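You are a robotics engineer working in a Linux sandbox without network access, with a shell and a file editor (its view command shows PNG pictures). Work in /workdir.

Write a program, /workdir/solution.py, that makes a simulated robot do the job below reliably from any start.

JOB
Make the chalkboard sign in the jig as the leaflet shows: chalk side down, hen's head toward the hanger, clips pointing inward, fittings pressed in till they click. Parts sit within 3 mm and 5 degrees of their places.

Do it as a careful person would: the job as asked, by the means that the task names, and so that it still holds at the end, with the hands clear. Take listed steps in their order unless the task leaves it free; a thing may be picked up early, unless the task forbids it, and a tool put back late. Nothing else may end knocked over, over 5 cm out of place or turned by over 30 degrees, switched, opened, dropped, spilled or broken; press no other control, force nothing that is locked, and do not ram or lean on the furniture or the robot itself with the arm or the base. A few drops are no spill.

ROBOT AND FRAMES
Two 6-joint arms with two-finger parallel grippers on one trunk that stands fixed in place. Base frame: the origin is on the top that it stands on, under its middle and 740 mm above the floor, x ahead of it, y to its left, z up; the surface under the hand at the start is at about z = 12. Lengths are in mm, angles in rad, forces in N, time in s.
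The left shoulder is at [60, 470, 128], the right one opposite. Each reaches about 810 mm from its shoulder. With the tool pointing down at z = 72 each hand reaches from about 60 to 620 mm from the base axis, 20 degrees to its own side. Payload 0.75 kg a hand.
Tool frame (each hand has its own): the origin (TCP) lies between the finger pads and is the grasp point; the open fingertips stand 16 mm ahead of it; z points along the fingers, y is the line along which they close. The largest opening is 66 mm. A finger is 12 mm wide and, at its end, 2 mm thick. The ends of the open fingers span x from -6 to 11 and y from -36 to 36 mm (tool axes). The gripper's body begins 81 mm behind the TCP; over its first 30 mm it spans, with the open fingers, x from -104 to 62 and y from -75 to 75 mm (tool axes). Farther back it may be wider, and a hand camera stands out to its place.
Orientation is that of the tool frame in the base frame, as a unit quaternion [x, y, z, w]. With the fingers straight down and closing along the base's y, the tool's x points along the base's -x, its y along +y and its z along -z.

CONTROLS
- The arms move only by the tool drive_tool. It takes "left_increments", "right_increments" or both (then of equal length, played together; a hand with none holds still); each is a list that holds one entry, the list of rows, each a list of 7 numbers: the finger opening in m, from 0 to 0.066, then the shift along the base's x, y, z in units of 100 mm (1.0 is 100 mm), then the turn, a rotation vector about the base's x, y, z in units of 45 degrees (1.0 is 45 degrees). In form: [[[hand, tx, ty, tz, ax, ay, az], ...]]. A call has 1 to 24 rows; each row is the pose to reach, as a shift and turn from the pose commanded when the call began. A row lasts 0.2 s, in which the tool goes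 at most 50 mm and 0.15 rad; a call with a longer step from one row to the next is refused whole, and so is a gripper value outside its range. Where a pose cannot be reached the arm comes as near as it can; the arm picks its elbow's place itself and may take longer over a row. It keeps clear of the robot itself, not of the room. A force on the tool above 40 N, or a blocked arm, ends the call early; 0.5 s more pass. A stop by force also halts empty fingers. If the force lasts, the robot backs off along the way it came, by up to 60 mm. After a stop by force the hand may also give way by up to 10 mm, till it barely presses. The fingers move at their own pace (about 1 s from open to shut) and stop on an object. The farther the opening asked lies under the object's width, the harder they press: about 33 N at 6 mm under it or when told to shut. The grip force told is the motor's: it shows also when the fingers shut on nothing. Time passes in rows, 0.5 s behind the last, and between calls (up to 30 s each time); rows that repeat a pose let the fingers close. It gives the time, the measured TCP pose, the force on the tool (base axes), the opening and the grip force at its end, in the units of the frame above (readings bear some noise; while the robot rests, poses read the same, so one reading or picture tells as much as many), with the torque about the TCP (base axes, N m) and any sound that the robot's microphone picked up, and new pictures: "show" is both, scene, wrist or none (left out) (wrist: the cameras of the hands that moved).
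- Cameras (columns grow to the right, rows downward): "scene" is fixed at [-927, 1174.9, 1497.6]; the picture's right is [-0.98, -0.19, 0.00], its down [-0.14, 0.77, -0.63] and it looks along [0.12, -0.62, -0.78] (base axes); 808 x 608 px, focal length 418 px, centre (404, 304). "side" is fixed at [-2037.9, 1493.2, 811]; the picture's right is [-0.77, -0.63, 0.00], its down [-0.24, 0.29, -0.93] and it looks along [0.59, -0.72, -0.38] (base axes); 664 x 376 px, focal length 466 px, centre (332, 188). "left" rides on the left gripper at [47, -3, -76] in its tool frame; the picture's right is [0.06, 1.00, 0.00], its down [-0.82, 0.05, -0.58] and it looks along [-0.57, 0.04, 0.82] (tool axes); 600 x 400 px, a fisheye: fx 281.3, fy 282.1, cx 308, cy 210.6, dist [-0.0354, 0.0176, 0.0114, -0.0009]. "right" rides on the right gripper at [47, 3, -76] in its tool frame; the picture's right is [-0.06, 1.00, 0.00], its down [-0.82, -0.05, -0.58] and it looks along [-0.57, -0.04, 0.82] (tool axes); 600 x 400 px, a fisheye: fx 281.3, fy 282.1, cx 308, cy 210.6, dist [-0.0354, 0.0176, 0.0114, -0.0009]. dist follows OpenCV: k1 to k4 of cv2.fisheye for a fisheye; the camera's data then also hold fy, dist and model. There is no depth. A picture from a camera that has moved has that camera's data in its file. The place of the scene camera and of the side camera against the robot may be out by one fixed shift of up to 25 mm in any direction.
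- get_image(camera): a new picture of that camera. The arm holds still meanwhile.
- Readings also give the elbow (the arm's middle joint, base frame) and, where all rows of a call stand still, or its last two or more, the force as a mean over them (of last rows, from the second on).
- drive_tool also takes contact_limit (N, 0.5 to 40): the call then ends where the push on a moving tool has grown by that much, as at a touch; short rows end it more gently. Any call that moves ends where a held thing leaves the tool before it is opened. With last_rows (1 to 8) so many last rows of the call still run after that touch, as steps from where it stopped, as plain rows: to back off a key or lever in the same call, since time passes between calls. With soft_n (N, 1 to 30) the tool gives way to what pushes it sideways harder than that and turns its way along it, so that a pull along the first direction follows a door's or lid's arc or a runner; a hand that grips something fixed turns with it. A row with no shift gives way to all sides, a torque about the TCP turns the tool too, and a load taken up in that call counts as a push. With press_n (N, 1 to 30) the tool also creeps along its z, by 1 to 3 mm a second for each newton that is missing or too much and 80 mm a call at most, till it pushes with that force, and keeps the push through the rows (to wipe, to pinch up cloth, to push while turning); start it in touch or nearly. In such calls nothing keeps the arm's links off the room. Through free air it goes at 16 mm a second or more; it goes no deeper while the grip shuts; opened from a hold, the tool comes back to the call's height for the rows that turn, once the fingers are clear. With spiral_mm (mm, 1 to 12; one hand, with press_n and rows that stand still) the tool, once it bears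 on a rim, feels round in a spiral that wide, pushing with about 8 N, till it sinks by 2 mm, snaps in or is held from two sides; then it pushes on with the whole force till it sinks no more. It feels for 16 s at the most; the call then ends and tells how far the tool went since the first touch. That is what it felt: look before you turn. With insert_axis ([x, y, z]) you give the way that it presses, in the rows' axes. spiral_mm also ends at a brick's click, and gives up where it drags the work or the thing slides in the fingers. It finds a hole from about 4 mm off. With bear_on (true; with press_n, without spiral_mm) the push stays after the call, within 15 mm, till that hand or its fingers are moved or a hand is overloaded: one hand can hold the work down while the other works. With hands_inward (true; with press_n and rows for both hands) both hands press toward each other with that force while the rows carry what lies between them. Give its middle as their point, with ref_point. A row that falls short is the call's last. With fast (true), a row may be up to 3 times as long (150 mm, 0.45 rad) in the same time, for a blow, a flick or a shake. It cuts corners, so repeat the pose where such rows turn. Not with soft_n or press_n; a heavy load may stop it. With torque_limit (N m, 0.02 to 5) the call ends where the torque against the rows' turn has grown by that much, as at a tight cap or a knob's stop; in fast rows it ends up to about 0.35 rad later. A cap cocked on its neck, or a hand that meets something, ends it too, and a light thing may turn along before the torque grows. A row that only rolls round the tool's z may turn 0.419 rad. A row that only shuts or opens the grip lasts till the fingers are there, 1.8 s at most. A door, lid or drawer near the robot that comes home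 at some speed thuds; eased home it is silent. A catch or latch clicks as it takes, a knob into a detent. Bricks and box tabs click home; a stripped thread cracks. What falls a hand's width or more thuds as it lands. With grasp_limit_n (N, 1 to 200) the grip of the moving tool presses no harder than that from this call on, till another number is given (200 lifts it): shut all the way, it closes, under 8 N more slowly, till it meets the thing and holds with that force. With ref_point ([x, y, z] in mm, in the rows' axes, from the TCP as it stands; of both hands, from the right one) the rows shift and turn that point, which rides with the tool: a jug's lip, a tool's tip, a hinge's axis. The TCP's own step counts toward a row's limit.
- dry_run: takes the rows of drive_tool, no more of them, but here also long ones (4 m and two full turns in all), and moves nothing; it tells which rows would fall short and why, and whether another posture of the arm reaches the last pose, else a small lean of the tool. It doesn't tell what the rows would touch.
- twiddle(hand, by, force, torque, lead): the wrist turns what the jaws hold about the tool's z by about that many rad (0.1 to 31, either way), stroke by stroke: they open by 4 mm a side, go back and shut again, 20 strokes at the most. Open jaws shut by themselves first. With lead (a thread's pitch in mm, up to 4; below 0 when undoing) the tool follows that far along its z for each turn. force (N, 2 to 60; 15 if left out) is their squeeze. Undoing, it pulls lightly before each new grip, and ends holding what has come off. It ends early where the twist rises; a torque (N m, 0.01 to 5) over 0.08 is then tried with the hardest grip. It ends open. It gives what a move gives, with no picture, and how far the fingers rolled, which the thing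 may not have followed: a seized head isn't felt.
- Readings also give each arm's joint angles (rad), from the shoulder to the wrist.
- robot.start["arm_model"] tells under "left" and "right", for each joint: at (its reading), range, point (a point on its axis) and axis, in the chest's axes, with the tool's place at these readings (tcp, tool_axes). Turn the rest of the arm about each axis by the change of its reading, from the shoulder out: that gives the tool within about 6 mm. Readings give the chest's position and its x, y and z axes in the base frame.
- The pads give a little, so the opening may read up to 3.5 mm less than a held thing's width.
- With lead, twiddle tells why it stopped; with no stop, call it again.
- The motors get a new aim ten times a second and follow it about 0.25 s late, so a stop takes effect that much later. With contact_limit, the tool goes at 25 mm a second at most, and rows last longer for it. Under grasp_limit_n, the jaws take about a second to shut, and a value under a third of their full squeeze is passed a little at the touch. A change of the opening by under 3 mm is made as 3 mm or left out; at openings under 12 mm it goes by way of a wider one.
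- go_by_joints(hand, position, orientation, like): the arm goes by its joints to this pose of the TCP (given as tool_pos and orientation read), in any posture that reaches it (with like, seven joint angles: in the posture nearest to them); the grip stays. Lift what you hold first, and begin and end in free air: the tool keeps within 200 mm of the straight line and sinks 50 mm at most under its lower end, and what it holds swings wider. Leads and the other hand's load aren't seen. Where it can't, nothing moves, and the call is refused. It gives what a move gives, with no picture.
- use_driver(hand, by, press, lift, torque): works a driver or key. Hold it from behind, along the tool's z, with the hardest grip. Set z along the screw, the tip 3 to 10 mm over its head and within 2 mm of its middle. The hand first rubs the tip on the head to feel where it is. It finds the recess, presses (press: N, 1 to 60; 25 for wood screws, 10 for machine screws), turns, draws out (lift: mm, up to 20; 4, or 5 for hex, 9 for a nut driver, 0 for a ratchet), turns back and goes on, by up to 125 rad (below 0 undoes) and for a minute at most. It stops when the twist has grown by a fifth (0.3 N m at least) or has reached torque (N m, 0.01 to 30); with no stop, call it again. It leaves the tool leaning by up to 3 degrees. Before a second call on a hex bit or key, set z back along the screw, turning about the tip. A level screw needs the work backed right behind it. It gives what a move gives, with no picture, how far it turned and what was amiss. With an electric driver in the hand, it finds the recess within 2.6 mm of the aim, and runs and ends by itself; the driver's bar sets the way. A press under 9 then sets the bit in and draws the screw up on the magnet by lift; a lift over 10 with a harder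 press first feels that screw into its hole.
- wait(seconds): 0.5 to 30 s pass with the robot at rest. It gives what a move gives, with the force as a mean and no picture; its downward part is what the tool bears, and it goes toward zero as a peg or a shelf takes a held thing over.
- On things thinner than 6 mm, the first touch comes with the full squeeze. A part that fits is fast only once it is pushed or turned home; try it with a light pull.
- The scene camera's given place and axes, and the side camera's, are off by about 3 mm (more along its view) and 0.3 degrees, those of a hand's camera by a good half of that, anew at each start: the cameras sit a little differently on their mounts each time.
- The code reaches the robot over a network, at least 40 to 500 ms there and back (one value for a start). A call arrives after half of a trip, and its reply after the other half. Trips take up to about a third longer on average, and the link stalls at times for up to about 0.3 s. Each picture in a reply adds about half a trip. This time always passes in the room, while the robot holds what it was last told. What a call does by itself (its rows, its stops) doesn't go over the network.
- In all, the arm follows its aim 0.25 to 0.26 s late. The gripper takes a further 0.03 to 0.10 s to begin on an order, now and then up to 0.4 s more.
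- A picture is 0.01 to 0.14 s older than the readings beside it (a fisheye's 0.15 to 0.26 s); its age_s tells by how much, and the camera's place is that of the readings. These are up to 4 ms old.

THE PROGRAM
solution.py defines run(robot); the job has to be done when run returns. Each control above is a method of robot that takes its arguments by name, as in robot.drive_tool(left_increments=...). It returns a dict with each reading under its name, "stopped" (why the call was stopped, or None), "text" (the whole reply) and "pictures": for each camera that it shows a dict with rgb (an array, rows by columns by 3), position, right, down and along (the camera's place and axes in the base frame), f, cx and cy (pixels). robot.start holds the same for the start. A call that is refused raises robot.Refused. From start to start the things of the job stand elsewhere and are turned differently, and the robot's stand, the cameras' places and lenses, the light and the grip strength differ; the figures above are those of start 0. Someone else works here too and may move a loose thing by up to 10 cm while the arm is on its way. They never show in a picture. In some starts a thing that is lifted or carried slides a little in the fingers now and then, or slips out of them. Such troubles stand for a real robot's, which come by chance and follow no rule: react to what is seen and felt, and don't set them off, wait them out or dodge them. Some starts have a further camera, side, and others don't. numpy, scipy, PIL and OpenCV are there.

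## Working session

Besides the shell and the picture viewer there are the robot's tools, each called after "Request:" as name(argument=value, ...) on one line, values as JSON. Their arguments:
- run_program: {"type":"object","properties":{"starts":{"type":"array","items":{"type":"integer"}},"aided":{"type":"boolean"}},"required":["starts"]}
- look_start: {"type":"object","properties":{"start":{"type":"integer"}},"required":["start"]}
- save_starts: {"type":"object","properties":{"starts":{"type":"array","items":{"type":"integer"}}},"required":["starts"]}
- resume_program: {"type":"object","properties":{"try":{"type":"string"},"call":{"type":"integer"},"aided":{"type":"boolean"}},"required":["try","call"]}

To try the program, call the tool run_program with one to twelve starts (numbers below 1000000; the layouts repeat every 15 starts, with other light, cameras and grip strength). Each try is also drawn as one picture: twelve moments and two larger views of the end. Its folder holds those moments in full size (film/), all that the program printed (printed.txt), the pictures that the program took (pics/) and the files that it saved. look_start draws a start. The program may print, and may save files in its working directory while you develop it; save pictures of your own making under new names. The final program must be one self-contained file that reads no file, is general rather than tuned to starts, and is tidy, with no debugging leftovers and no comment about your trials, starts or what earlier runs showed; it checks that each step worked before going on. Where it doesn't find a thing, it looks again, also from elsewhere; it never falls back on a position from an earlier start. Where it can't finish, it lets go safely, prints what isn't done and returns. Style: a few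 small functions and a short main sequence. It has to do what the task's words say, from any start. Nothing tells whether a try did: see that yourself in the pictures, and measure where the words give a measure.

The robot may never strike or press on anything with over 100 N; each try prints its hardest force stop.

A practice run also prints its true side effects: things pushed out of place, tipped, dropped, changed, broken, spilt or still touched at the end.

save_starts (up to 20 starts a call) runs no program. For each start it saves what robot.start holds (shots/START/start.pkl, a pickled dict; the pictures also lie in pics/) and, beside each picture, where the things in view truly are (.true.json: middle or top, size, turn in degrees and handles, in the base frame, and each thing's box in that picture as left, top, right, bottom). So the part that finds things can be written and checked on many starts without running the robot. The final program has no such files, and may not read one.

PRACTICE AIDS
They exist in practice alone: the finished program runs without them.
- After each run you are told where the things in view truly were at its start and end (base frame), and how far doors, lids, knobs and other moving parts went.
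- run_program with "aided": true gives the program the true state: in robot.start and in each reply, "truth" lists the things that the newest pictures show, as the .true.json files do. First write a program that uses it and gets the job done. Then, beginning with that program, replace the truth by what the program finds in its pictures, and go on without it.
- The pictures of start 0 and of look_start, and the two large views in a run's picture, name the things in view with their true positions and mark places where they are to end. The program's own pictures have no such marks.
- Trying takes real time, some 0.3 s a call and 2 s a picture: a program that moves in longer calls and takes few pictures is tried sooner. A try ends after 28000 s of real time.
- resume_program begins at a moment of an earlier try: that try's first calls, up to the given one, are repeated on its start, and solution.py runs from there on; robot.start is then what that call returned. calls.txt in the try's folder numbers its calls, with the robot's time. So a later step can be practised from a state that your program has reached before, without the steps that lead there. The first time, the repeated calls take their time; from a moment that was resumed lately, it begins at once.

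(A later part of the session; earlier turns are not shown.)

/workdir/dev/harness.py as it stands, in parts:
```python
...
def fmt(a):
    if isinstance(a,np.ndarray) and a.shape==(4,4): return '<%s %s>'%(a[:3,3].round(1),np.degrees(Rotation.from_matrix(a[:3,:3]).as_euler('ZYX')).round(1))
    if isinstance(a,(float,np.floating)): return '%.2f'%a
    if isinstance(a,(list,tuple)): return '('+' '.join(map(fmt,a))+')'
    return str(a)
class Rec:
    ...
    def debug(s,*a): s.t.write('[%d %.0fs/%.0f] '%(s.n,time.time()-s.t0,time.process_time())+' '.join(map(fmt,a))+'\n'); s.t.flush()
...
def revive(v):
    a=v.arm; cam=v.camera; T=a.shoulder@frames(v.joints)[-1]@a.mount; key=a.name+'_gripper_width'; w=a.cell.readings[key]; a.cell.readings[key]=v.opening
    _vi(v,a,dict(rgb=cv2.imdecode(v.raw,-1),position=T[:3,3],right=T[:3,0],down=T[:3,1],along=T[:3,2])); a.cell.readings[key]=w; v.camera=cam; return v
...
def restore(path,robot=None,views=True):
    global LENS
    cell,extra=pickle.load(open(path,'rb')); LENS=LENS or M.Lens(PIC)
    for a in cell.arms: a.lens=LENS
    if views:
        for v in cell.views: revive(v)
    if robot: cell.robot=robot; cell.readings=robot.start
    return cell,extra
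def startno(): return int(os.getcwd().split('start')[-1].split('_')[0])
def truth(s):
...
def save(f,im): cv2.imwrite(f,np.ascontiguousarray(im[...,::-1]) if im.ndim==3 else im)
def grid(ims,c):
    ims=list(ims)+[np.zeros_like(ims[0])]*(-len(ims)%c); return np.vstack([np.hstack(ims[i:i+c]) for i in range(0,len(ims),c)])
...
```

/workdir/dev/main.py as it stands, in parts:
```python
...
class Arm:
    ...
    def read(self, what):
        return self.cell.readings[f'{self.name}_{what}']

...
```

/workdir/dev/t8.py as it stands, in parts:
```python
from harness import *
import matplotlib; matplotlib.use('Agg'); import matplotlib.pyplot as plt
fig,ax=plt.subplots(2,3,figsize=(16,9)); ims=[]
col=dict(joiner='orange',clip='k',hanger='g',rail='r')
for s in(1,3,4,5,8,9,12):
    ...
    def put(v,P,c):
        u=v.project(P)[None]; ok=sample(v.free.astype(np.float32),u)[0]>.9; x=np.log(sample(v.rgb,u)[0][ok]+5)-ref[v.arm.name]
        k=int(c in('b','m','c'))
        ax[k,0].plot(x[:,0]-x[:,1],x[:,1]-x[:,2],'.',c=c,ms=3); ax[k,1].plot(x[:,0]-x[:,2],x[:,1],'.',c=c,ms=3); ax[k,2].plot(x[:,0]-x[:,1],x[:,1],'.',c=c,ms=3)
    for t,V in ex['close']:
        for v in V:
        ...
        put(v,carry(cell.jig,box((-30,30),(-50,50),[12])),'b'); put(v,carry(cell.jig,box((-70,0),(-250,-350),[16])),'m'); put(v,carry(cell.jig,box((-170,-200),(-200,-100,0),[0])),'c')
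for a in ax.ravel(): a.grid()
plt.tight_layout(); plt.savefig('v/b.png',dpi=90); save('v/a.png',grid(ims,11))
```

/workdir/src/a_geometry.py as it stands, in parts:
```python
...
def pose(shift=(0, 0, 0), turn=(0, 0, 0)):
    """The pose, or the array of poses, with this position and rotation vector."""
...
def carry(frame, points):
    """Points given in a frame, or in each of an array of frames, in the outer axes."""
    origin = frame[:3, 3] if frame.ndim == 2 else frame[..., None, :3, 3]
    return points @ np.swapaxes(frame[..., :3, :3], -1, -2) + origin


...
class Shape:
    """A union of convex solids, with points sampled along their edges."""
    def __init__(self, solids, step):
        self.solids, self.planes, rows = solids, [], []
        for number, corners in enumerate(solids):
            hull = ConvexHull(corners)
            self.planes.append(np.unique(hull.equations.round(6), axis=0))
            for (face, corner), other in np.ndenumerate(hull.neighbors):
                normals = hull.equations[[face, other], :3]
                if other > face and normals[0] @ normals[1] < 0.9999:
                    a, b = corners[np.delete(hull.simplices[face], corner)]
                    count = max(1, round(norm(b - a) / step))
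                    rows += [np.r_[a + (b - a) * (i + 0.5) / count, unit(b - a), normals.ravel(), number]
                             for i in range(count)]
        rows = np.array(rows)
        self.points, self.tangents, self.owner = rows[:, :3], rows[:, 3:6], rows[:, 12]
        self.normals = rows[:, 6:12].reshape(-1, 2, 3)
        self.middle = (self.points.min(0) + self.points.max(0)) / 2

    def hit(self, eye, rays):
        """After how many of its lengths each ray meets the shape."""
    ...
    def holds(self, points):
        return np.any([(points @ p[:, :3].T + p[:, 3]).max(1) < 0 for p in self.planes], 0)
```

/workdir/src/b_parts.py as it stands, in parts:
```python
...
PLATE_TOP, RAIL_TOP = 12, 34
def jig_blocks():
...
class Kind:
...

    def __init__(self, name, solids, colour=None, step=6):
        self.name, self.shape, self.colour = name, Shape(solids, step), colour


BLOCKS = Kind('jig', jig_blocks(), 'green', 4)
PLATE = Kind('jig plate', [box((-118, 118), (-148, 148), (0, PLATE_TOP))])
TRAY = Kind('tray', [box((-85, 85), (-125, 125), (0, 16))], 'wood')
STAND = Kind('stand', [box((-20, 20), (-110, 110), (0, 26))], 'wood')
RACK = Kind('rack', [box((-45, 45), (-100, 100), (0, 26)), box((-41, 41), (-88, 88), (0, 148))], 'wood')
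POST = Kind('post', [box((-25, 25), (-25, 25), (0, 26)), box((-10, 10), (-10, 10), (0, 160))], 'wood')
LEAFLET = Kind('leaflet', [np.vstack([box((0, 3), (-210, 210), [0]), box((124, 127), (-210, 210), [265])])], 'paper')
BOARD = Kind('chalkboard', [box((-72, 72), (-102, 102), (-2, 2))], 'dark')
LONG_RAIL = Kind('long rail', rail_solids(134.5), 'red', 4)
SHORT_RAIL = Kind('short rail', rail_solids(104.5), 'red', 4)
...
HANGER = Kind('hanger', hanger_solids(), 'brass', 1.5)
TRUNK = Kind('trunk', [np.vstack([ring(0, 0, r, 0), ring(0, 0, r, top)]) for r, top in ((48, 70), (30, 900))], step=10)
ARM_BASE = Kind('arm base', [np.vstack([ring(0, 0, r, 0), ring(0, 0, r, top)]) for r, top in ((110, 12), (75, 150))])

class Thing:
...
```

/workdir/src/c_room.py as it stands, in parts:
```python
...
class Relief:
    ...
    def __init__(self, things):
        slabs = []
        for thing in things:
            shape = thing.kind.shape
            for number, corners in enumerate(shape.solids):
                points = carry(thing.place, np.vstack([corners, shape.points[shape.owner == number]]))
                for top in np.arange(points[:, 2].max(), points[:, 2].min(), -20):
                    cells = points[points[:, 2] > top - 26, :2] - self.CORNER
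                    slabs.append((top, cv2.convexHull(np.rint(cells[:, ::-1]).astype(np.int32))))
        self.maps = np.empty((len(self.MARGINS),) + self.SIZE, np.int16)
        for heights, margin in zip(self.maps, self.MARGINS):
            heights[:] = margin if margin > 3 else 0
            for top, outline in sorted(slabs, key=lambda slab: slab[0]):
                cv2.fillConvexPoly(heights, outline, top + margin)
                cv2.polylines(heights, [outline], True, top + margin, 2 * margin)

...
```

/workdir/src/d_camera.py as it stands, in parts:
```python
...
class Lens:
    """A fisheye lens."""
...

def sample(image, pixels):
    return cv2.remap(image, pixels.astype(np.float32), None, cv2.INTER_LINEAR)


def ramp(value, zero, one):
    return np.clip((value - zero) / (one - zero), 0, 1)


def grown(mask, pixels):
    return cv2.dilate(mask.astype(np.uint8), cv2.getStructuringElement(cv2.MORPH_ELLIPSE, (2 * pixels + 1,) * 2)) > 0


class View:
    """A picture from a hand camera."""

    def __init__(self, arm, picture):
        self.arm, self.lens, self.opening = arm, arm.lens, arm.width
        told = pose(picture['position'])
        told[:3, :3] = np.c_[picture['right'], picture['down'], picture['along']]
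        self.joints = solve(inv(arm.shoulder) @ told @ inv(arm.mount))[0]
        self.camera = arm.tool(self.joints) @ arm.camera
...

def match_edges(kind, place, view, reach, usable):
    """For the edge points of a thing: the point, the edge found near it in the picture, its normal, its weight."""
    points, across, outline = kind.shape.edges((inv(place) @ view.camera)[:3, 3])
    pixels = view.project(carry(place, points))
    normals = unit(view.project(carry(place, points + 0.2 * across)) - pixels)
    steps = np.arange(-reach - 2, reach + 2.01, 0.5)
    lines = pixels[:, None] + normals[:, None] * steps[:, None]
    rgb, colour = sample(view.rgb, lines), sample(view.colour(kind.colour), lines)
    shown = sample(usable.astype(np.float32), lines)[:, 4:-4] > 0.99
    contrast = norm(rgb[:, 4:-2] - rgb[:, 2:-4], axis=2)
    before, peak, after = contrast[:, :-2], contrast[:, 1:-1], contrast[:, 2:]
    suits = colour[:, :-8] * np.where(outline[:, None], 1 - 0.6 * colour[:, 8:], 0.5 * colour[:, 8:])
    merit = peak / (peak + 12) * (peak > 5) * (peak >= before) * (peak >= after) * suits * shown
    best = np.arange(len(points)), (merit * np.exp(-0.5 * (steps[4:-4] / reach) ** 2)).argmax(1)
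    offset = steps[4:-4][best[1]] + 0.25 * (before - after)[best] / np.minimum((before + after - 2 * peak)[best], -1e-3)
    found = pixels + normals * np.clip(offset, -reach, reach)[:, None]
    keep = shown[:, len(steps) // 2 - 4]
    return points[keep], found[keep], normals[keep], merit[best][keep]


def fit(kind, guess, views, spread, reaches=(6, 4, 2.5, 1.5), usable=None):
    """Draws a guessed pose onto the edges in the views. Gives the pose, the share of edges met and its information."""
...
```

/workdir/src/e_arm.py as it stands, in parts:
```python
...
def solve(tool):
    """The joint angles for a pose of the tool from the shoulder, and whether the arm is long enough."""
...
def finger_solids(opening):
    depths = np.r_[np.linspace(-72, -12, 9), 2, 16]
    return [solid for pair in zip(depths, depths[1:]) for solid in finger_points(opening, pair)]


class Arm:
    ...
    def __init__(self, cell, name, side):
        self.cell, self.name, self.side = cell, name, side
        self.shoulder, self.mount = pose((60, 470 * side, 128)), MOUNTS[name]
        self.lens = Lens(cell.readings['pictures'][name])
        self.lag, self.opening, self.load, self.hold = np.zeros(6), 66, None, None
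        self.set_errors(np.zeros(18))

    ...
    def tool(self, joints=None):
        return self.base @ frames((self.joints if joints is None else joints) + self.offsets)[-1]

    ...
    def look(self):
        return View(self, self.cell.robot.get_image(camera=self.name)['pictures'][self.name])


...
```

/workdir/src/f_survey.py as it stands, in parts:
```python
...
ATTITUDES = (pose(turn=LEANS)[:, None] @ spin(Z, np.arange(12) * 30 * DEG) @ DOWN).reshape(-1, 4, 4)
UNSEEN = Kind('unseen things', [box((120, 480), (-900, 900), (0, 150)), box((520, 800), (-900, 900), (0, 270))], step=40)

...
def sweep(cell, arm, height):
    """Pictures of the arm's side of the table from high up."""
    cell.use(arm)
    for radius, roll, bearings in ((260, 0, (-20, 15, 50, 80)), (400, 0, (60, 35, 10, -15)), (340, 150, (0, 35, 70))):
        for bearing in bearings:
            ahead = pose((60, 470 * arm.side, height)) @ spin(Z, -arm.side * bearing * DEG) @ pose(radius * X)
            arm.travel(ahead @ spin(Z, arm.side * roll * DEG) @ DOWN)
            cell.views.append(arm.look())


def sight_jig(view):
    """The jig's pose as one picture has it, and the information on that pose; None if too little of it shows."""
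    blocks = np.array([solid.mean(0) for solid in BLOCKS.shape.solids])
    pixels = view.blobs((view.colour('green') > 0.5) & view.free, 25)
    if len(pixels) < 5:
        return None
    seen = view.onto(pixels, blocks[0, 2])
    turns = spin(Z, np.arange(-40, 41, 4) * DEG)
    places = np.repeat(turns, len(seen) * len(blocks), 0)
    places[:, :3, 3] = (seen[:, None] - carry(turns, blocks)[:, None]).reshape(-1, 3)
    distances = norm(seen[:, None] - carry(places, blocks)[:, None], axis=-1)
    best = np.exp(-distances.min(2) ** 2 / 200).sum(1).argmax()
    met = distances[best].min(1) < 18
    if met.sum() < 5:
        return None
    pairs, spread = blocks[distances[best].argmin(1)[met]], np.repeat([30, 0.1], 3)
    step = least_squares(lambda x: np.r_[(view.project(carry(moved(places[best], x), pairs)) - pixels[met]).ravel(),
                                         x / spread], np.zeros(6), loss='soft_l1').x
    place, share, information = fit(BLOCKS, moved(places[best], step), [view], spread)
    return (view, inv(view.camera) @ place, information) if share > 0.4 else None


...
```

View /workdir/v/a.png

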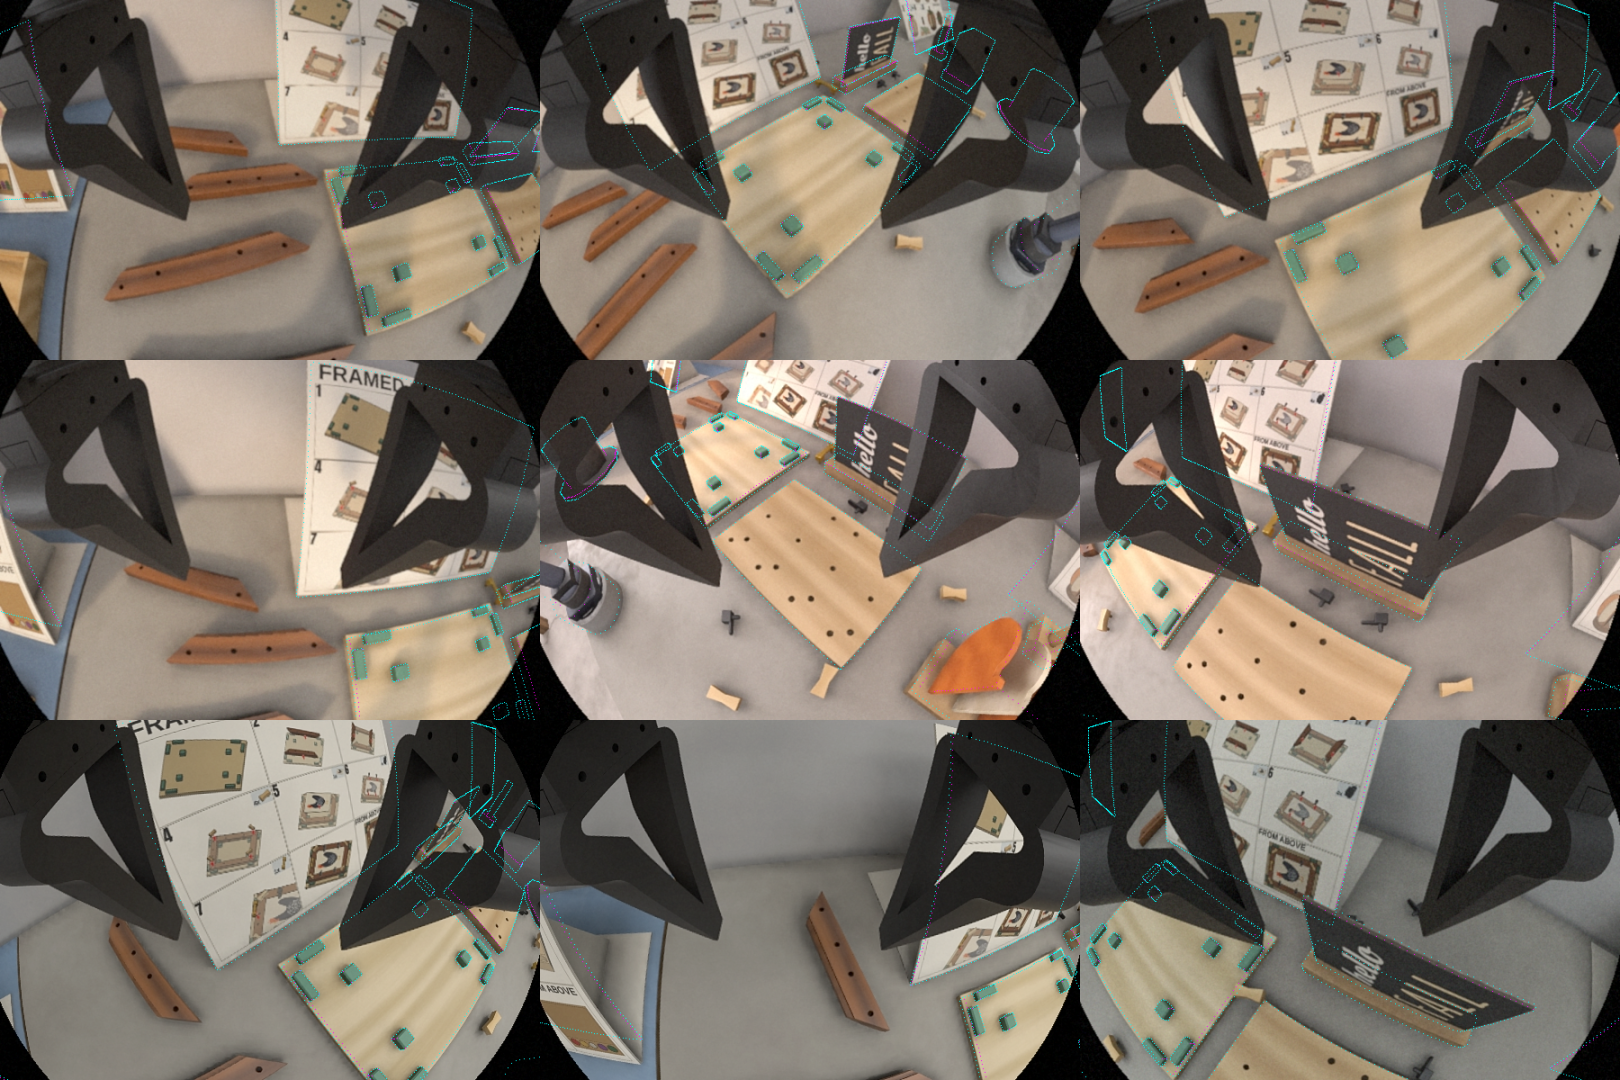

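View /workdir/v/b.png

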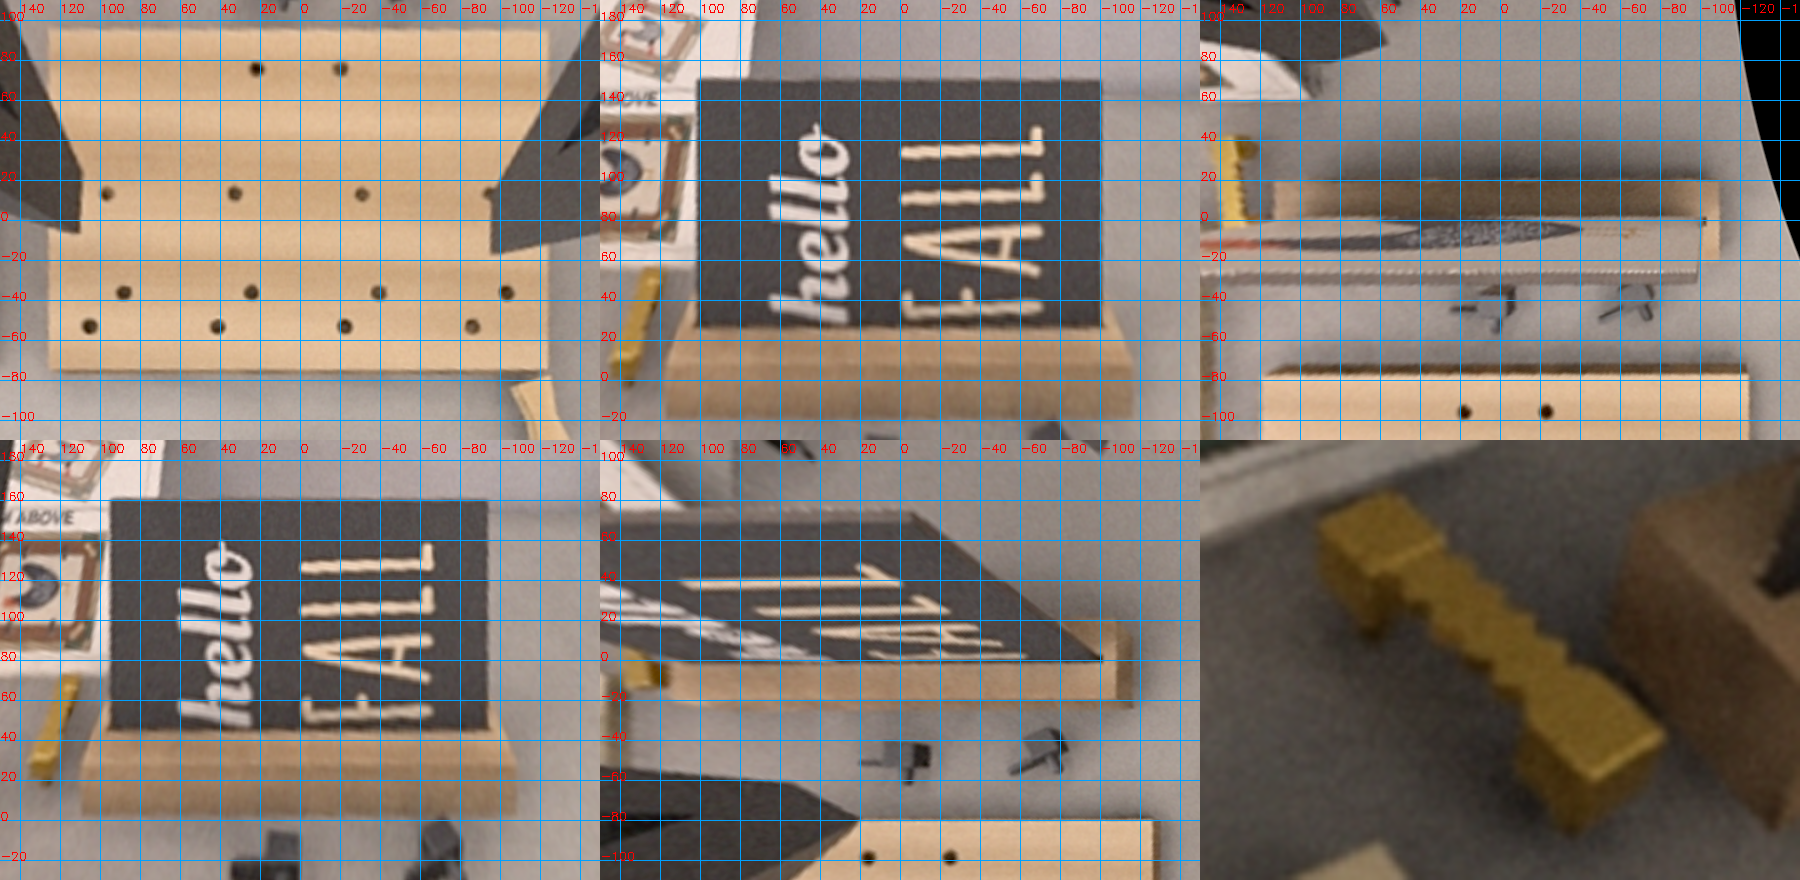

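```bash
cd /workdir && rm -f v/a.png v/b.png && python3 - <<'E'
s=open('dev/t8.py').read()
s=s.replace("import matplotlib; matplotlib.use('Agg'); import matplotlib.pyplot as plt\nfig,ax=plt.subplots(2,3,figsize=(16,9)); ims=[]","ims=[]; D={}")
s=s.replace("col=dict(joiner='orange',clip='k',hanger='g',rail='r')","col={k:k for k in('joiner','clip','hanger','rail')}")
a=s.index("        k=int(c in"); b=s.index("    for t,V in ex")
s=s[:a]+"        D.setdefault(c,[]).append(np.c_[x[:,0]-x[:,1],x[:,1]-x[:,2],x[:,1]])\n"+s[b:]
s=s.replace(",'b')",",'plate')").replace(",'m')",",'tray')").replace(",'c')",",'table')")
s=s[:s.index("for a in ax.ravel")]+"""for k,x in D.items(): print(k,*np.percentile(np.vstack(x),[2,10,50,90,98],axis=0).T)
save('v/a.png',grid(ims,11))
"""
open('dev/t8.py','w').write(s)
E
python3 dev/t8.py
```

```text
1 left [127. 129. 136.] sd lum 0.11 rg 0.006 gb 0.006
1 right [139. 138. 141.] sd lum 0.09 rg 0.004 gb 0.004
3 left [123. 118. 109.] sd lum 0.08 rg 0.004 gb 0.007
3 right [107. 106. 100.] sd lum 0.06 rg 0.004 gb 0.005
4 left [146. 152. 151.] sd lum 0.07 rg 0.008 gb 0.01
4 right [140. 136. 129.] sd lum 0.07 rg 0.008 gb 0.012
5 left [106. 107. 101.] sd lum 0.06 rg 0.003 gb 0.01
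5 right [100.  96.  87.] sd lum 0.09 rg 0.008 gb 0.015
8 left [126. 123. 112.] sd lum 0.15 rg 0.015 gb 0.02
8 right [111. 108. 100.] sd lum 0.1 rg 0.013 gb 0.015
9 left [125. 119. 109.] sd lum 0.06 rg 0.014 gb 0.015
9 right [138. 124. 110.] sd lum 0.12 rg 0.012 gb 0.012
12 left [115. 117. 113.] sd lum 0.04 rg 0.003 gb 0.006
12 right [108. 109. 102.] sd lum 0.1 rg 0.007 gb 0.01
rail [0.19 0.21 0.26 0.33 0.37] [0.06 0.07 0.13 0.23 0.31] [-1.09 -0.67 -0.5  -0.36 -0.3 ]
joiner [0.09 0.12 0.15 0.18 0.19] [0.2  0.22 0.26 0.31 0.34] [-0.29 -0.09  0.08  0.29  0.37]
clip [-0.11 -0.07 -0.02  0.03  0.1 ] [-0.15 -0.12 -0.06  0.02  0.11] [-2.02 -1.72 -0.99 -0.47 -0.01]
hanger [0.02 0.11 0.2  0.23 0.46] [0.53 0.61 0.79 0.85 0.95] [-0.54 -0.34 -0.09  0.5   0.68]
plate [0.03 0.05 0.07 0.08 0.1 ] [0.1  0.13 0.15 0.19 0.22] [0.08 0.2  0.33 0.43 0.47]
tray [0.12 0.13 0.15 0.18 0.2 ] [0.17 0.2  0.24 0.28 0.32] [0.04 0.11 0.22 0.31 0.38]
table [-0.04 -0.03 -0.01  0.    0.16] [-0.07 -0.04 -0.01  0.01  0.27] [-0.53  0.    0.17  0.27  0.32]
```

View /workdir/v/a.png

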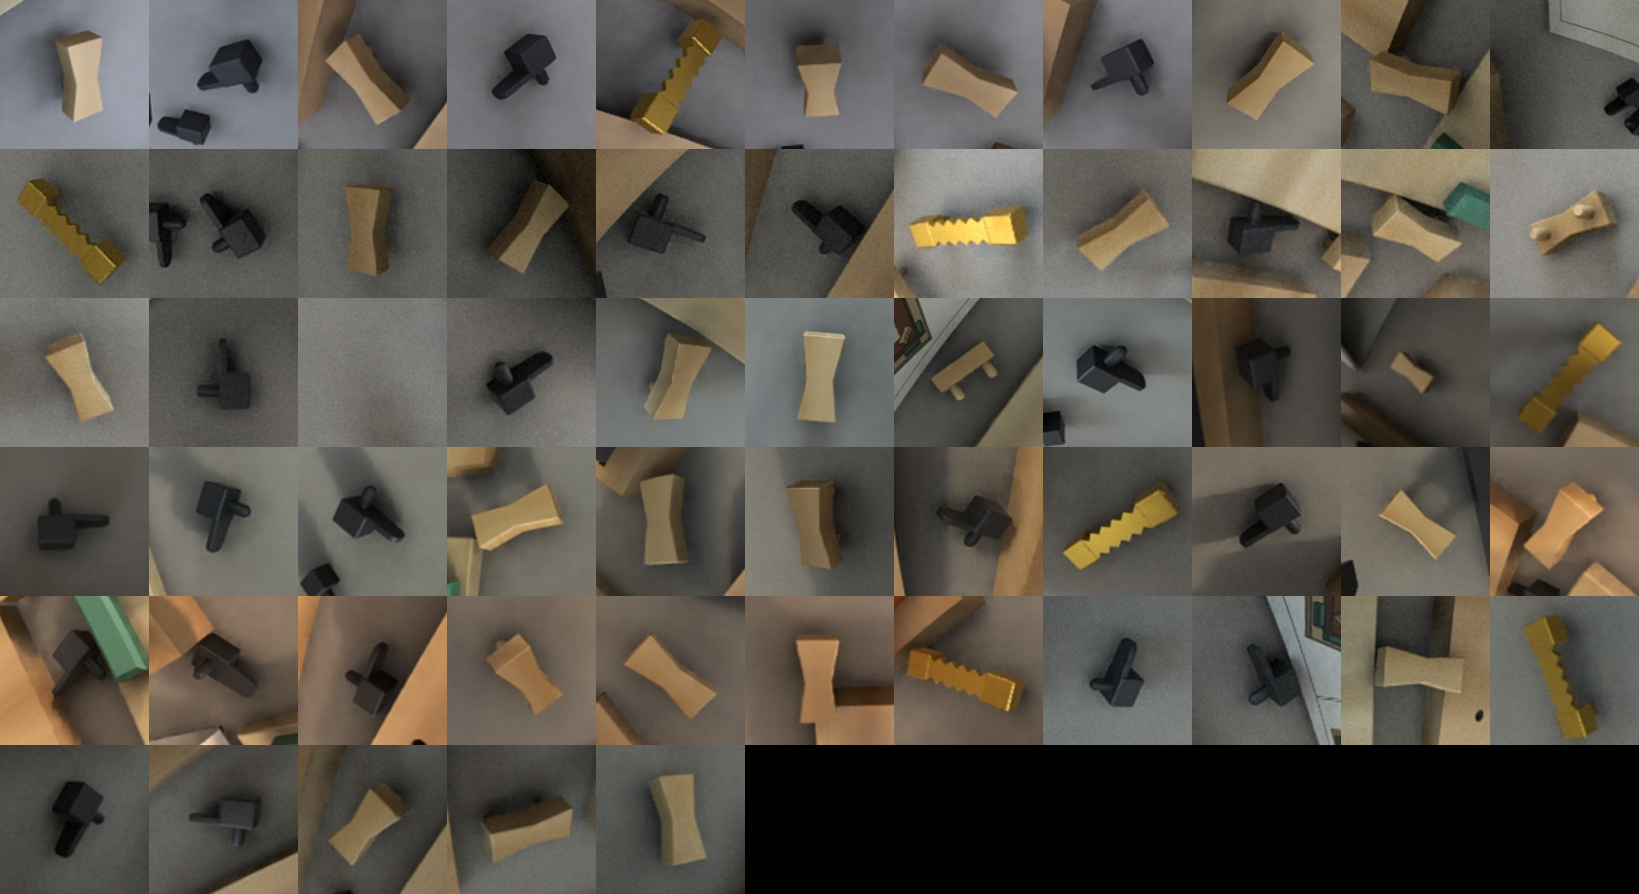

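```bash
cd /workdir && rm -f v/a.png && python3 - <<'E'
p='src/d_camera.py'; s=open(p).read()
a=s.index("def sample("); b=s.index("def ramp(")
s=s[:a]+'''def sample(image, pixels):
    """An image's values at a two-dimensional array of pixels."""
    return cv2.remap(image, pixels.astype(np.float32), None, cv2.INTER_LINEAR).astype(np.float32)


'''+s[b:]
a=s.index("class View:"); b=s.index("def match_edges")
s=s[:a]+'''def material(name, rgb, grey):
    """How well each pixel suits a material, from 0 to 1; grey is the bare table's colour."""
    red, green, blue = (np.log(rgb + np.float32(5)) - np.log(grey + 5, dtype=np.float32)).transpose(2, 0, 1)
    redness, yellowness = red - green, green - blue
    warm, brass = ramp(redness + yellowness, 0.1, 0.3), ramp(yellowness, 0.36, 0.52)
    reddish = ramp(redness - yellowness, -0.04, 0.04)
    if name == 'dark':
        around = cv2.resize(cv2.medianBlur(rgb[::4, ::4, 2].copy(), 25), rgb.shape[1::-1])
        return ramp((rgb[..., 2] + 5.0) / (around + 5.0), 0.85, 0.6) * (1 - warm)
    if name == 'paper':
        return cv2.morphologyEx(ramp(blue, 0.1, 0.3) * (1 - warm), cv2.MORPH_CLOSE, np.ones((9, 9)))
    return {'green': ramp(redness, -0.1, -0.25), 'black': ramp(np.maximum(red, blue), -0.2, -0.55), 'warm': warm,
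            'wood': warm * (1 - reddish) * (1 - brass), 'red': warm * reddish, 'brass': brass * (1 - reddish)}[name]


class View:
    """A picture from a hand camera."""

    def __init__(self, arm, picture):
        self.arm, self.lens, self.opening = arm, arm.lens, arm.width
        told = pose(picture['position'])
        told[:3, :3] = np.c_[picture['right'], picture['down'], picture['along']]
        self.joints = solve(inv(arm.shoulder) @ told @ inv(arm.mount))[0]
        self.camera = arm.tool(self.joints) @ arm.camera
        self.rgb = cv2.GaussianBlur(picture['rgb'], (0, 0), 0.7)
        fingers = self.cover(finger_solids(self.opening), arm.tool(self.joints))
        self.free = ~grown(fingers, 4) & (self.lens.all_rays[..., 2] > 0.52)
        self.colours, self.depth = {}, None

    def project(self, points):
        return self.lens.project(carry(inv(self.camera), points))

    def onto(self, pixels, height):
        """Where these pixels lie on a level plane."""
        rays = self.lens.rays(pixels) @ self.camera[:3, :3].T
        return self.camera[:3, 3] + rays * (height - self.camera[2, 3]) / np.minimum(rays[..., 2:], -1e-3)

    def cover(self, clouds, place):
        """The pixels covered by convex clouds of points."""
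        mask = np.zeros(self.rgb.shape[:2], np.uint8)
        for cloud in clouds:
            pixels = np.rint(16 * self.project(carry(place, cloud))).astype(np.int32)
            cv2.fillConvexPoly(mask, cv2.convexHull(pixels), 1, shift=4)
        return mask > 0

    def colour(self, name):
        if name not in self.colours:
            self.colours[name] = np.uint8(255 * material(name, self.rgb, self.arm.grey))
        return self.colours[name]

    def blobs(self, name, least):
        _, _, stats, middles = cv2.connectedComponentsWithStats(np.uint8((self.colour(name) > 128) & self.free))
        return middles[1:][stats[1:, cv2.CC_STAT_AREA] >= least]

    def expect(self, things, colour=None):
        """Notes how far off the known things are, and gives the pixels where they account for a colour."""
        self.depth = np.full(self.free.shape, 5000, np.uint16)
        alike = np.zeros_like(self.free)
        for thing in things:
            local, shape = inv(thing.place) @ self.camera, thing.kind.shape
            mask = self.cover(shape.clouds, thing.place) & self.free
            reach = shape.hit(local[:3, 3], self.lens.all_rays[mask] @ local[:3, :3].T)
            alike[mask] = np.where(reach < self.depth[mask], colour in thing.kind.colours, alike[mask])
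            self.depth[mask] = np.minimum(reach, self.depth[mask])
        return grown(alike, 2)

    def unhidden(self, points, pixels, slack):
        return self.depth is None or sample(self.depth, pixels) + slack > norm(points - self.camera[:3, 3], axis=-1)

    def votes(self, points, colour, things, slack=6):
        """For each point: 1 where it shows a colour that no known thing accounts for, -1 where not, 0 if unseen."""
        signs = (self.colour(colour) / np.float32(127.5) - 1) * self.free
        signs[self.expect(things, colour) & (signs > -0.8)] = 0
        pixels = self.project(points)
        return sample(signs, pixels) * self.unhidden(points, pixels, slack)


'''+s[b:]
s=s.replace("sample(view.colour(kind.colour), lines)\n","sample(view.colour(kind.colour), lines) / 255\n")
s=s.replace("sample(usable.astype(np.float32), lines)[:, 4:-4] > 0.99","sample(usable.view(np.uint8), lines)[:, 4:-4] > 0")
s=s.replace("keep = shown[:, len(steps) // 2 - 4]\n","keep = shown[:, len(steps) // 2 - 4] & np.ravel(view.unhidden(carry(place, points), pixels[None], 3))\n")
open(p,'w').write(s)

p='src/a_geometry.py'; s=open(p).read()
s=s.replace('''        self.points, self.tangents, self.owner = rows[:, :3], rows[:, 3:6], rows[:, 12]
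        self.normals = rows[:, 6:12].reshape(-1, 2, 3)
''','''        self.points, self.tangents, self.normals = rows[:, :3], rows[:, 3:6], rows[:, 6:12].reshape(-1, 2, 3)
        self.clouds = [np.vstack([corners, self.points[rows[:, 12] == n]]) for n, corners in enumerate(solids)]
''')
open(p,'w').write(s)
p='src/c_room.py'; s=open(p).read()
s=s.replace('''            shape = thing.kind.shape
            for number, corners in enumerate(shape.solids):
                points = carry(thing.place, np.vstack([corners, shape.points[shape.owner == number]]))
''','''            for cloud in thing.kind.shape.clouds:
                points = carry(thing.place, cloud)
''')
open(p,'w').write(s)
p='src/b_parts.py'; s=open(p).read()
s=s.replace('''    def __init__(self, name, solids, colour=None, step=6):
        self.name, self.shape, self.colour = name, Shape(solids, step), colour
''','''    def __init__(self, name, solids, colours, step=6):
        self.name, self.shape, self.colours = name, Shape(solids, step), colours.split()
        self.colour = self.colours[0]
''')
s=s.replace("(0, PLATE_TOP))])","(0, PLATE_TOP))], 'wood warm paper')").replace("(0, 16))], 'wood')","(0, 16))], 'wood warm')").replace("(0, 26))], 'wood')","(0, 26))], 'wood warm red brass')")
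s=s.replace("(0, 148))], 'wood')","(0, 148))], 'warm wood red brass dark')").replace("(0, 160))], 'wood')","(0, 160))], 'wood warm dark brass')").replace("'paper')\nBOARD","'paper wood warm red brass dark black')\nBOARD").replace("(-2, 2))], 'dark')","(-2, 2))], 'black dark wood warm red paper')")
s=s.replace("'red', 4)","'red warm black', 4)").replace("(30, 900))], step=10)","(30, 900))], 'dark black')").replace("(75, 150))])","(75, 150))], 'dark black')").replace("jig_blocks(), 'green', 4","jig_blocks(), 'green dark black', 4")
open(p,'w').write(s)
p='src/e_arm.py'; s=open(p).read()
s=s.replace("self.lens = Lens(cell.readings['pictures'][name])","self.lens, self.grey = Lens(cell.readings['pictures'][name]), np.full(3, 120)")
open(p,'w').write(s)
p='src/f_survey.py'; s=open(p).read()
s=s.replace("(0, 270))], step=40)","(0, 270))], 'none', 40)").replace("view.blobs((view.colour('green') > 0.5) & view.free, 25)","view.blobs('green', 25)")
s=s.replace('''            cell.views.append(arm.look())


def sight_jig''','''            cell.views.append(arm.look())
    arm.grey = table_grey([view for view in cell.views if view.arm is arm])


def table_grey(views):
    colours = []
    for view in views:
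        pixels = view.project(TABLE[::4, ::4])
        colours.append(sample(view.rgb, pixels)[sample(view.free.view(np.uint8), pixels) > 0])
    logs = np.log(np.vstack(colours) + 5)
    for tolerance in 0.2, 0.1, 0.05:
        tint = logs[:, 0] - logs[:, 2]
        logs = logs[abs(tint - np.median(tint)) < tolerance]
    return np.exp(logs.mean(0)) - 5


def sight_jig''')
s=s.replace("UNSEEN = Kind","CELL = 4\nTABLE = np.dstack(np.meshgrid(np.arange(-100, 780, CELL), np.arange(-900, 940, CELL), 0.0, indexing='ij'))\nUNSEEN = Kind")
s+='''def colour_map(views, things, colour, heights):
    """Over the table, at each of some heights: how far the views agree on a colour, and how many saw the spot."""
    points = np.vstack([TABLE + np.multiply.outer(height, Z) for height in heights])
    total = count = 0
    for view in views:
        votes = view.votes(points, colour, things)
        total, count = total + votes, count + abs(votes)
    return np.split(total / (count + 0.3), len(heights)), np.split(count, len(heights))


def match_plan(kind, maps, heights, turns):
    """The pose, out of these turns, at which a large thing's sections best match colour maps; and how well."""
    half = int(norm(kind.shape.points, axis=1).max() / CELL) + 5
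    around = CELL * np.dstack(np.mgrid[-half:half + 1, -half:half + 1, :1])
    best = -np.inf, None
    for turn in turns:
        score = 0
        for colours, height in zip(maps, heights):
            inside = np.any([kind.shape.holds(carry(inv(turn), (around + (0.1, 0.1, height - sink)).reshape(-1, 3)))
                             for sink in (1, 5)], 0).reshape(around.shape[:2])
            border = grown(inside, 4) & ~grown(inside, 1)
            kernel = inside / inside.sum() - 0.5 * border / border.sum()
            score = score + cv2.filter2D(colours, -1, kernel, borderType=cv2.BORDER_CONSTANT) / len(heights)
        if score.max() > best[0]:
            best = score.max(), pose(TABLE.reshape(-1, 3)[score.argmax()]) @ turn
    return best


LEVEL = np.array([20, 20, 1e-3, 1e-5, 1e-5, 0.2])


def find_large(cell, kind, heights, turns, count=1, views=None):
    """Adds up to count things of a kind that stand level on the table to what is known."""
    views, found = views or cell.views, []
    for _ in range(count):
        maps, _ = colour_map(views, cell.things, kind.colour, heights)
        score, guess = match_plan(kind, maps, heights, turns)
        place, share, _ = fit(kind, guess, views, LEVEL, (10, 6, 4, 2.5))
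        debug('large', kind.name, score, share, guess, place)
        if score < 0.3:
            break
        found.append(Thing(kind, place))
        cell.things.append(found[-1])
    return found


'''
open(p,'w').write(s)
p='dev/harness.py'; s=open(p).read()
s=s.replace('''        for v in cell.views: revive(v)
''','''        for v in cell.views: revive(v)
        for a in cell.arms:
            if not hasattr(a,'grey'): a.grey=table_grey([v for v in cell.views if v.arm is a])
''')
s+='''def loud(): M.debug=lambda *a:print('  ',*map(fmt,a))
'''
open(p,'w').write(s)
E
python3 dev/build.py; cat > dev/t7.py <<'E'
from harness import *
loud(); ims=[]
for s in(8,9):
    cell,_=restore(f'runs/008_start{s}/b.pkl'); cell.things=cell.things[:3]+[Thing(PLATE,cell.jig),Thing(BLOCKS,cell.jig)]; print(fmt(cell.jig),[a.grey for a in cell.arms])
    for c,h in(('wood',16),('red',21),('black',90),('warm',100),('paper',10),('paper',100),('dark',8)):
        t=time.time(); m,_=colour_map(cell.views,cell.things,c,[h]); ims.append(np.uint8(127+127*m[0][::-1,::-1])); print(c,round(time.time()-t,1),end=' ')
    ims.append(np.uint8(np.minimum(255,_[0]*40))[::-1,::-1])
save('v/a.png',cv2.resize(grid(ims,4),None,fx=.9,fy=.9))
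E
python3 dev/t7.py
```

```text
<[301.4 184.1   0. ] [0.4 0.  0. ]> [array([119.16, 116.84, 107.17], dtype=float32), array([112.62, 108.54,  98.97], dtype=float32)]
wood 1.5 red 1.1 black 1.0 warm 1.0 paper 1.0 paper 0.8 dark 1.1 <[349.9  29.8   0. ] [-0.2  0.   0. ]> [array([120.89, 115.57, 104.46], dtype=float32), array([129.02, 113.92,  99.  ], dtype=float32)]
wood 1.0 red 1.1 black 0.9 warm 1.0 paper 0.9 paper 0.8 dark 1.0 
```

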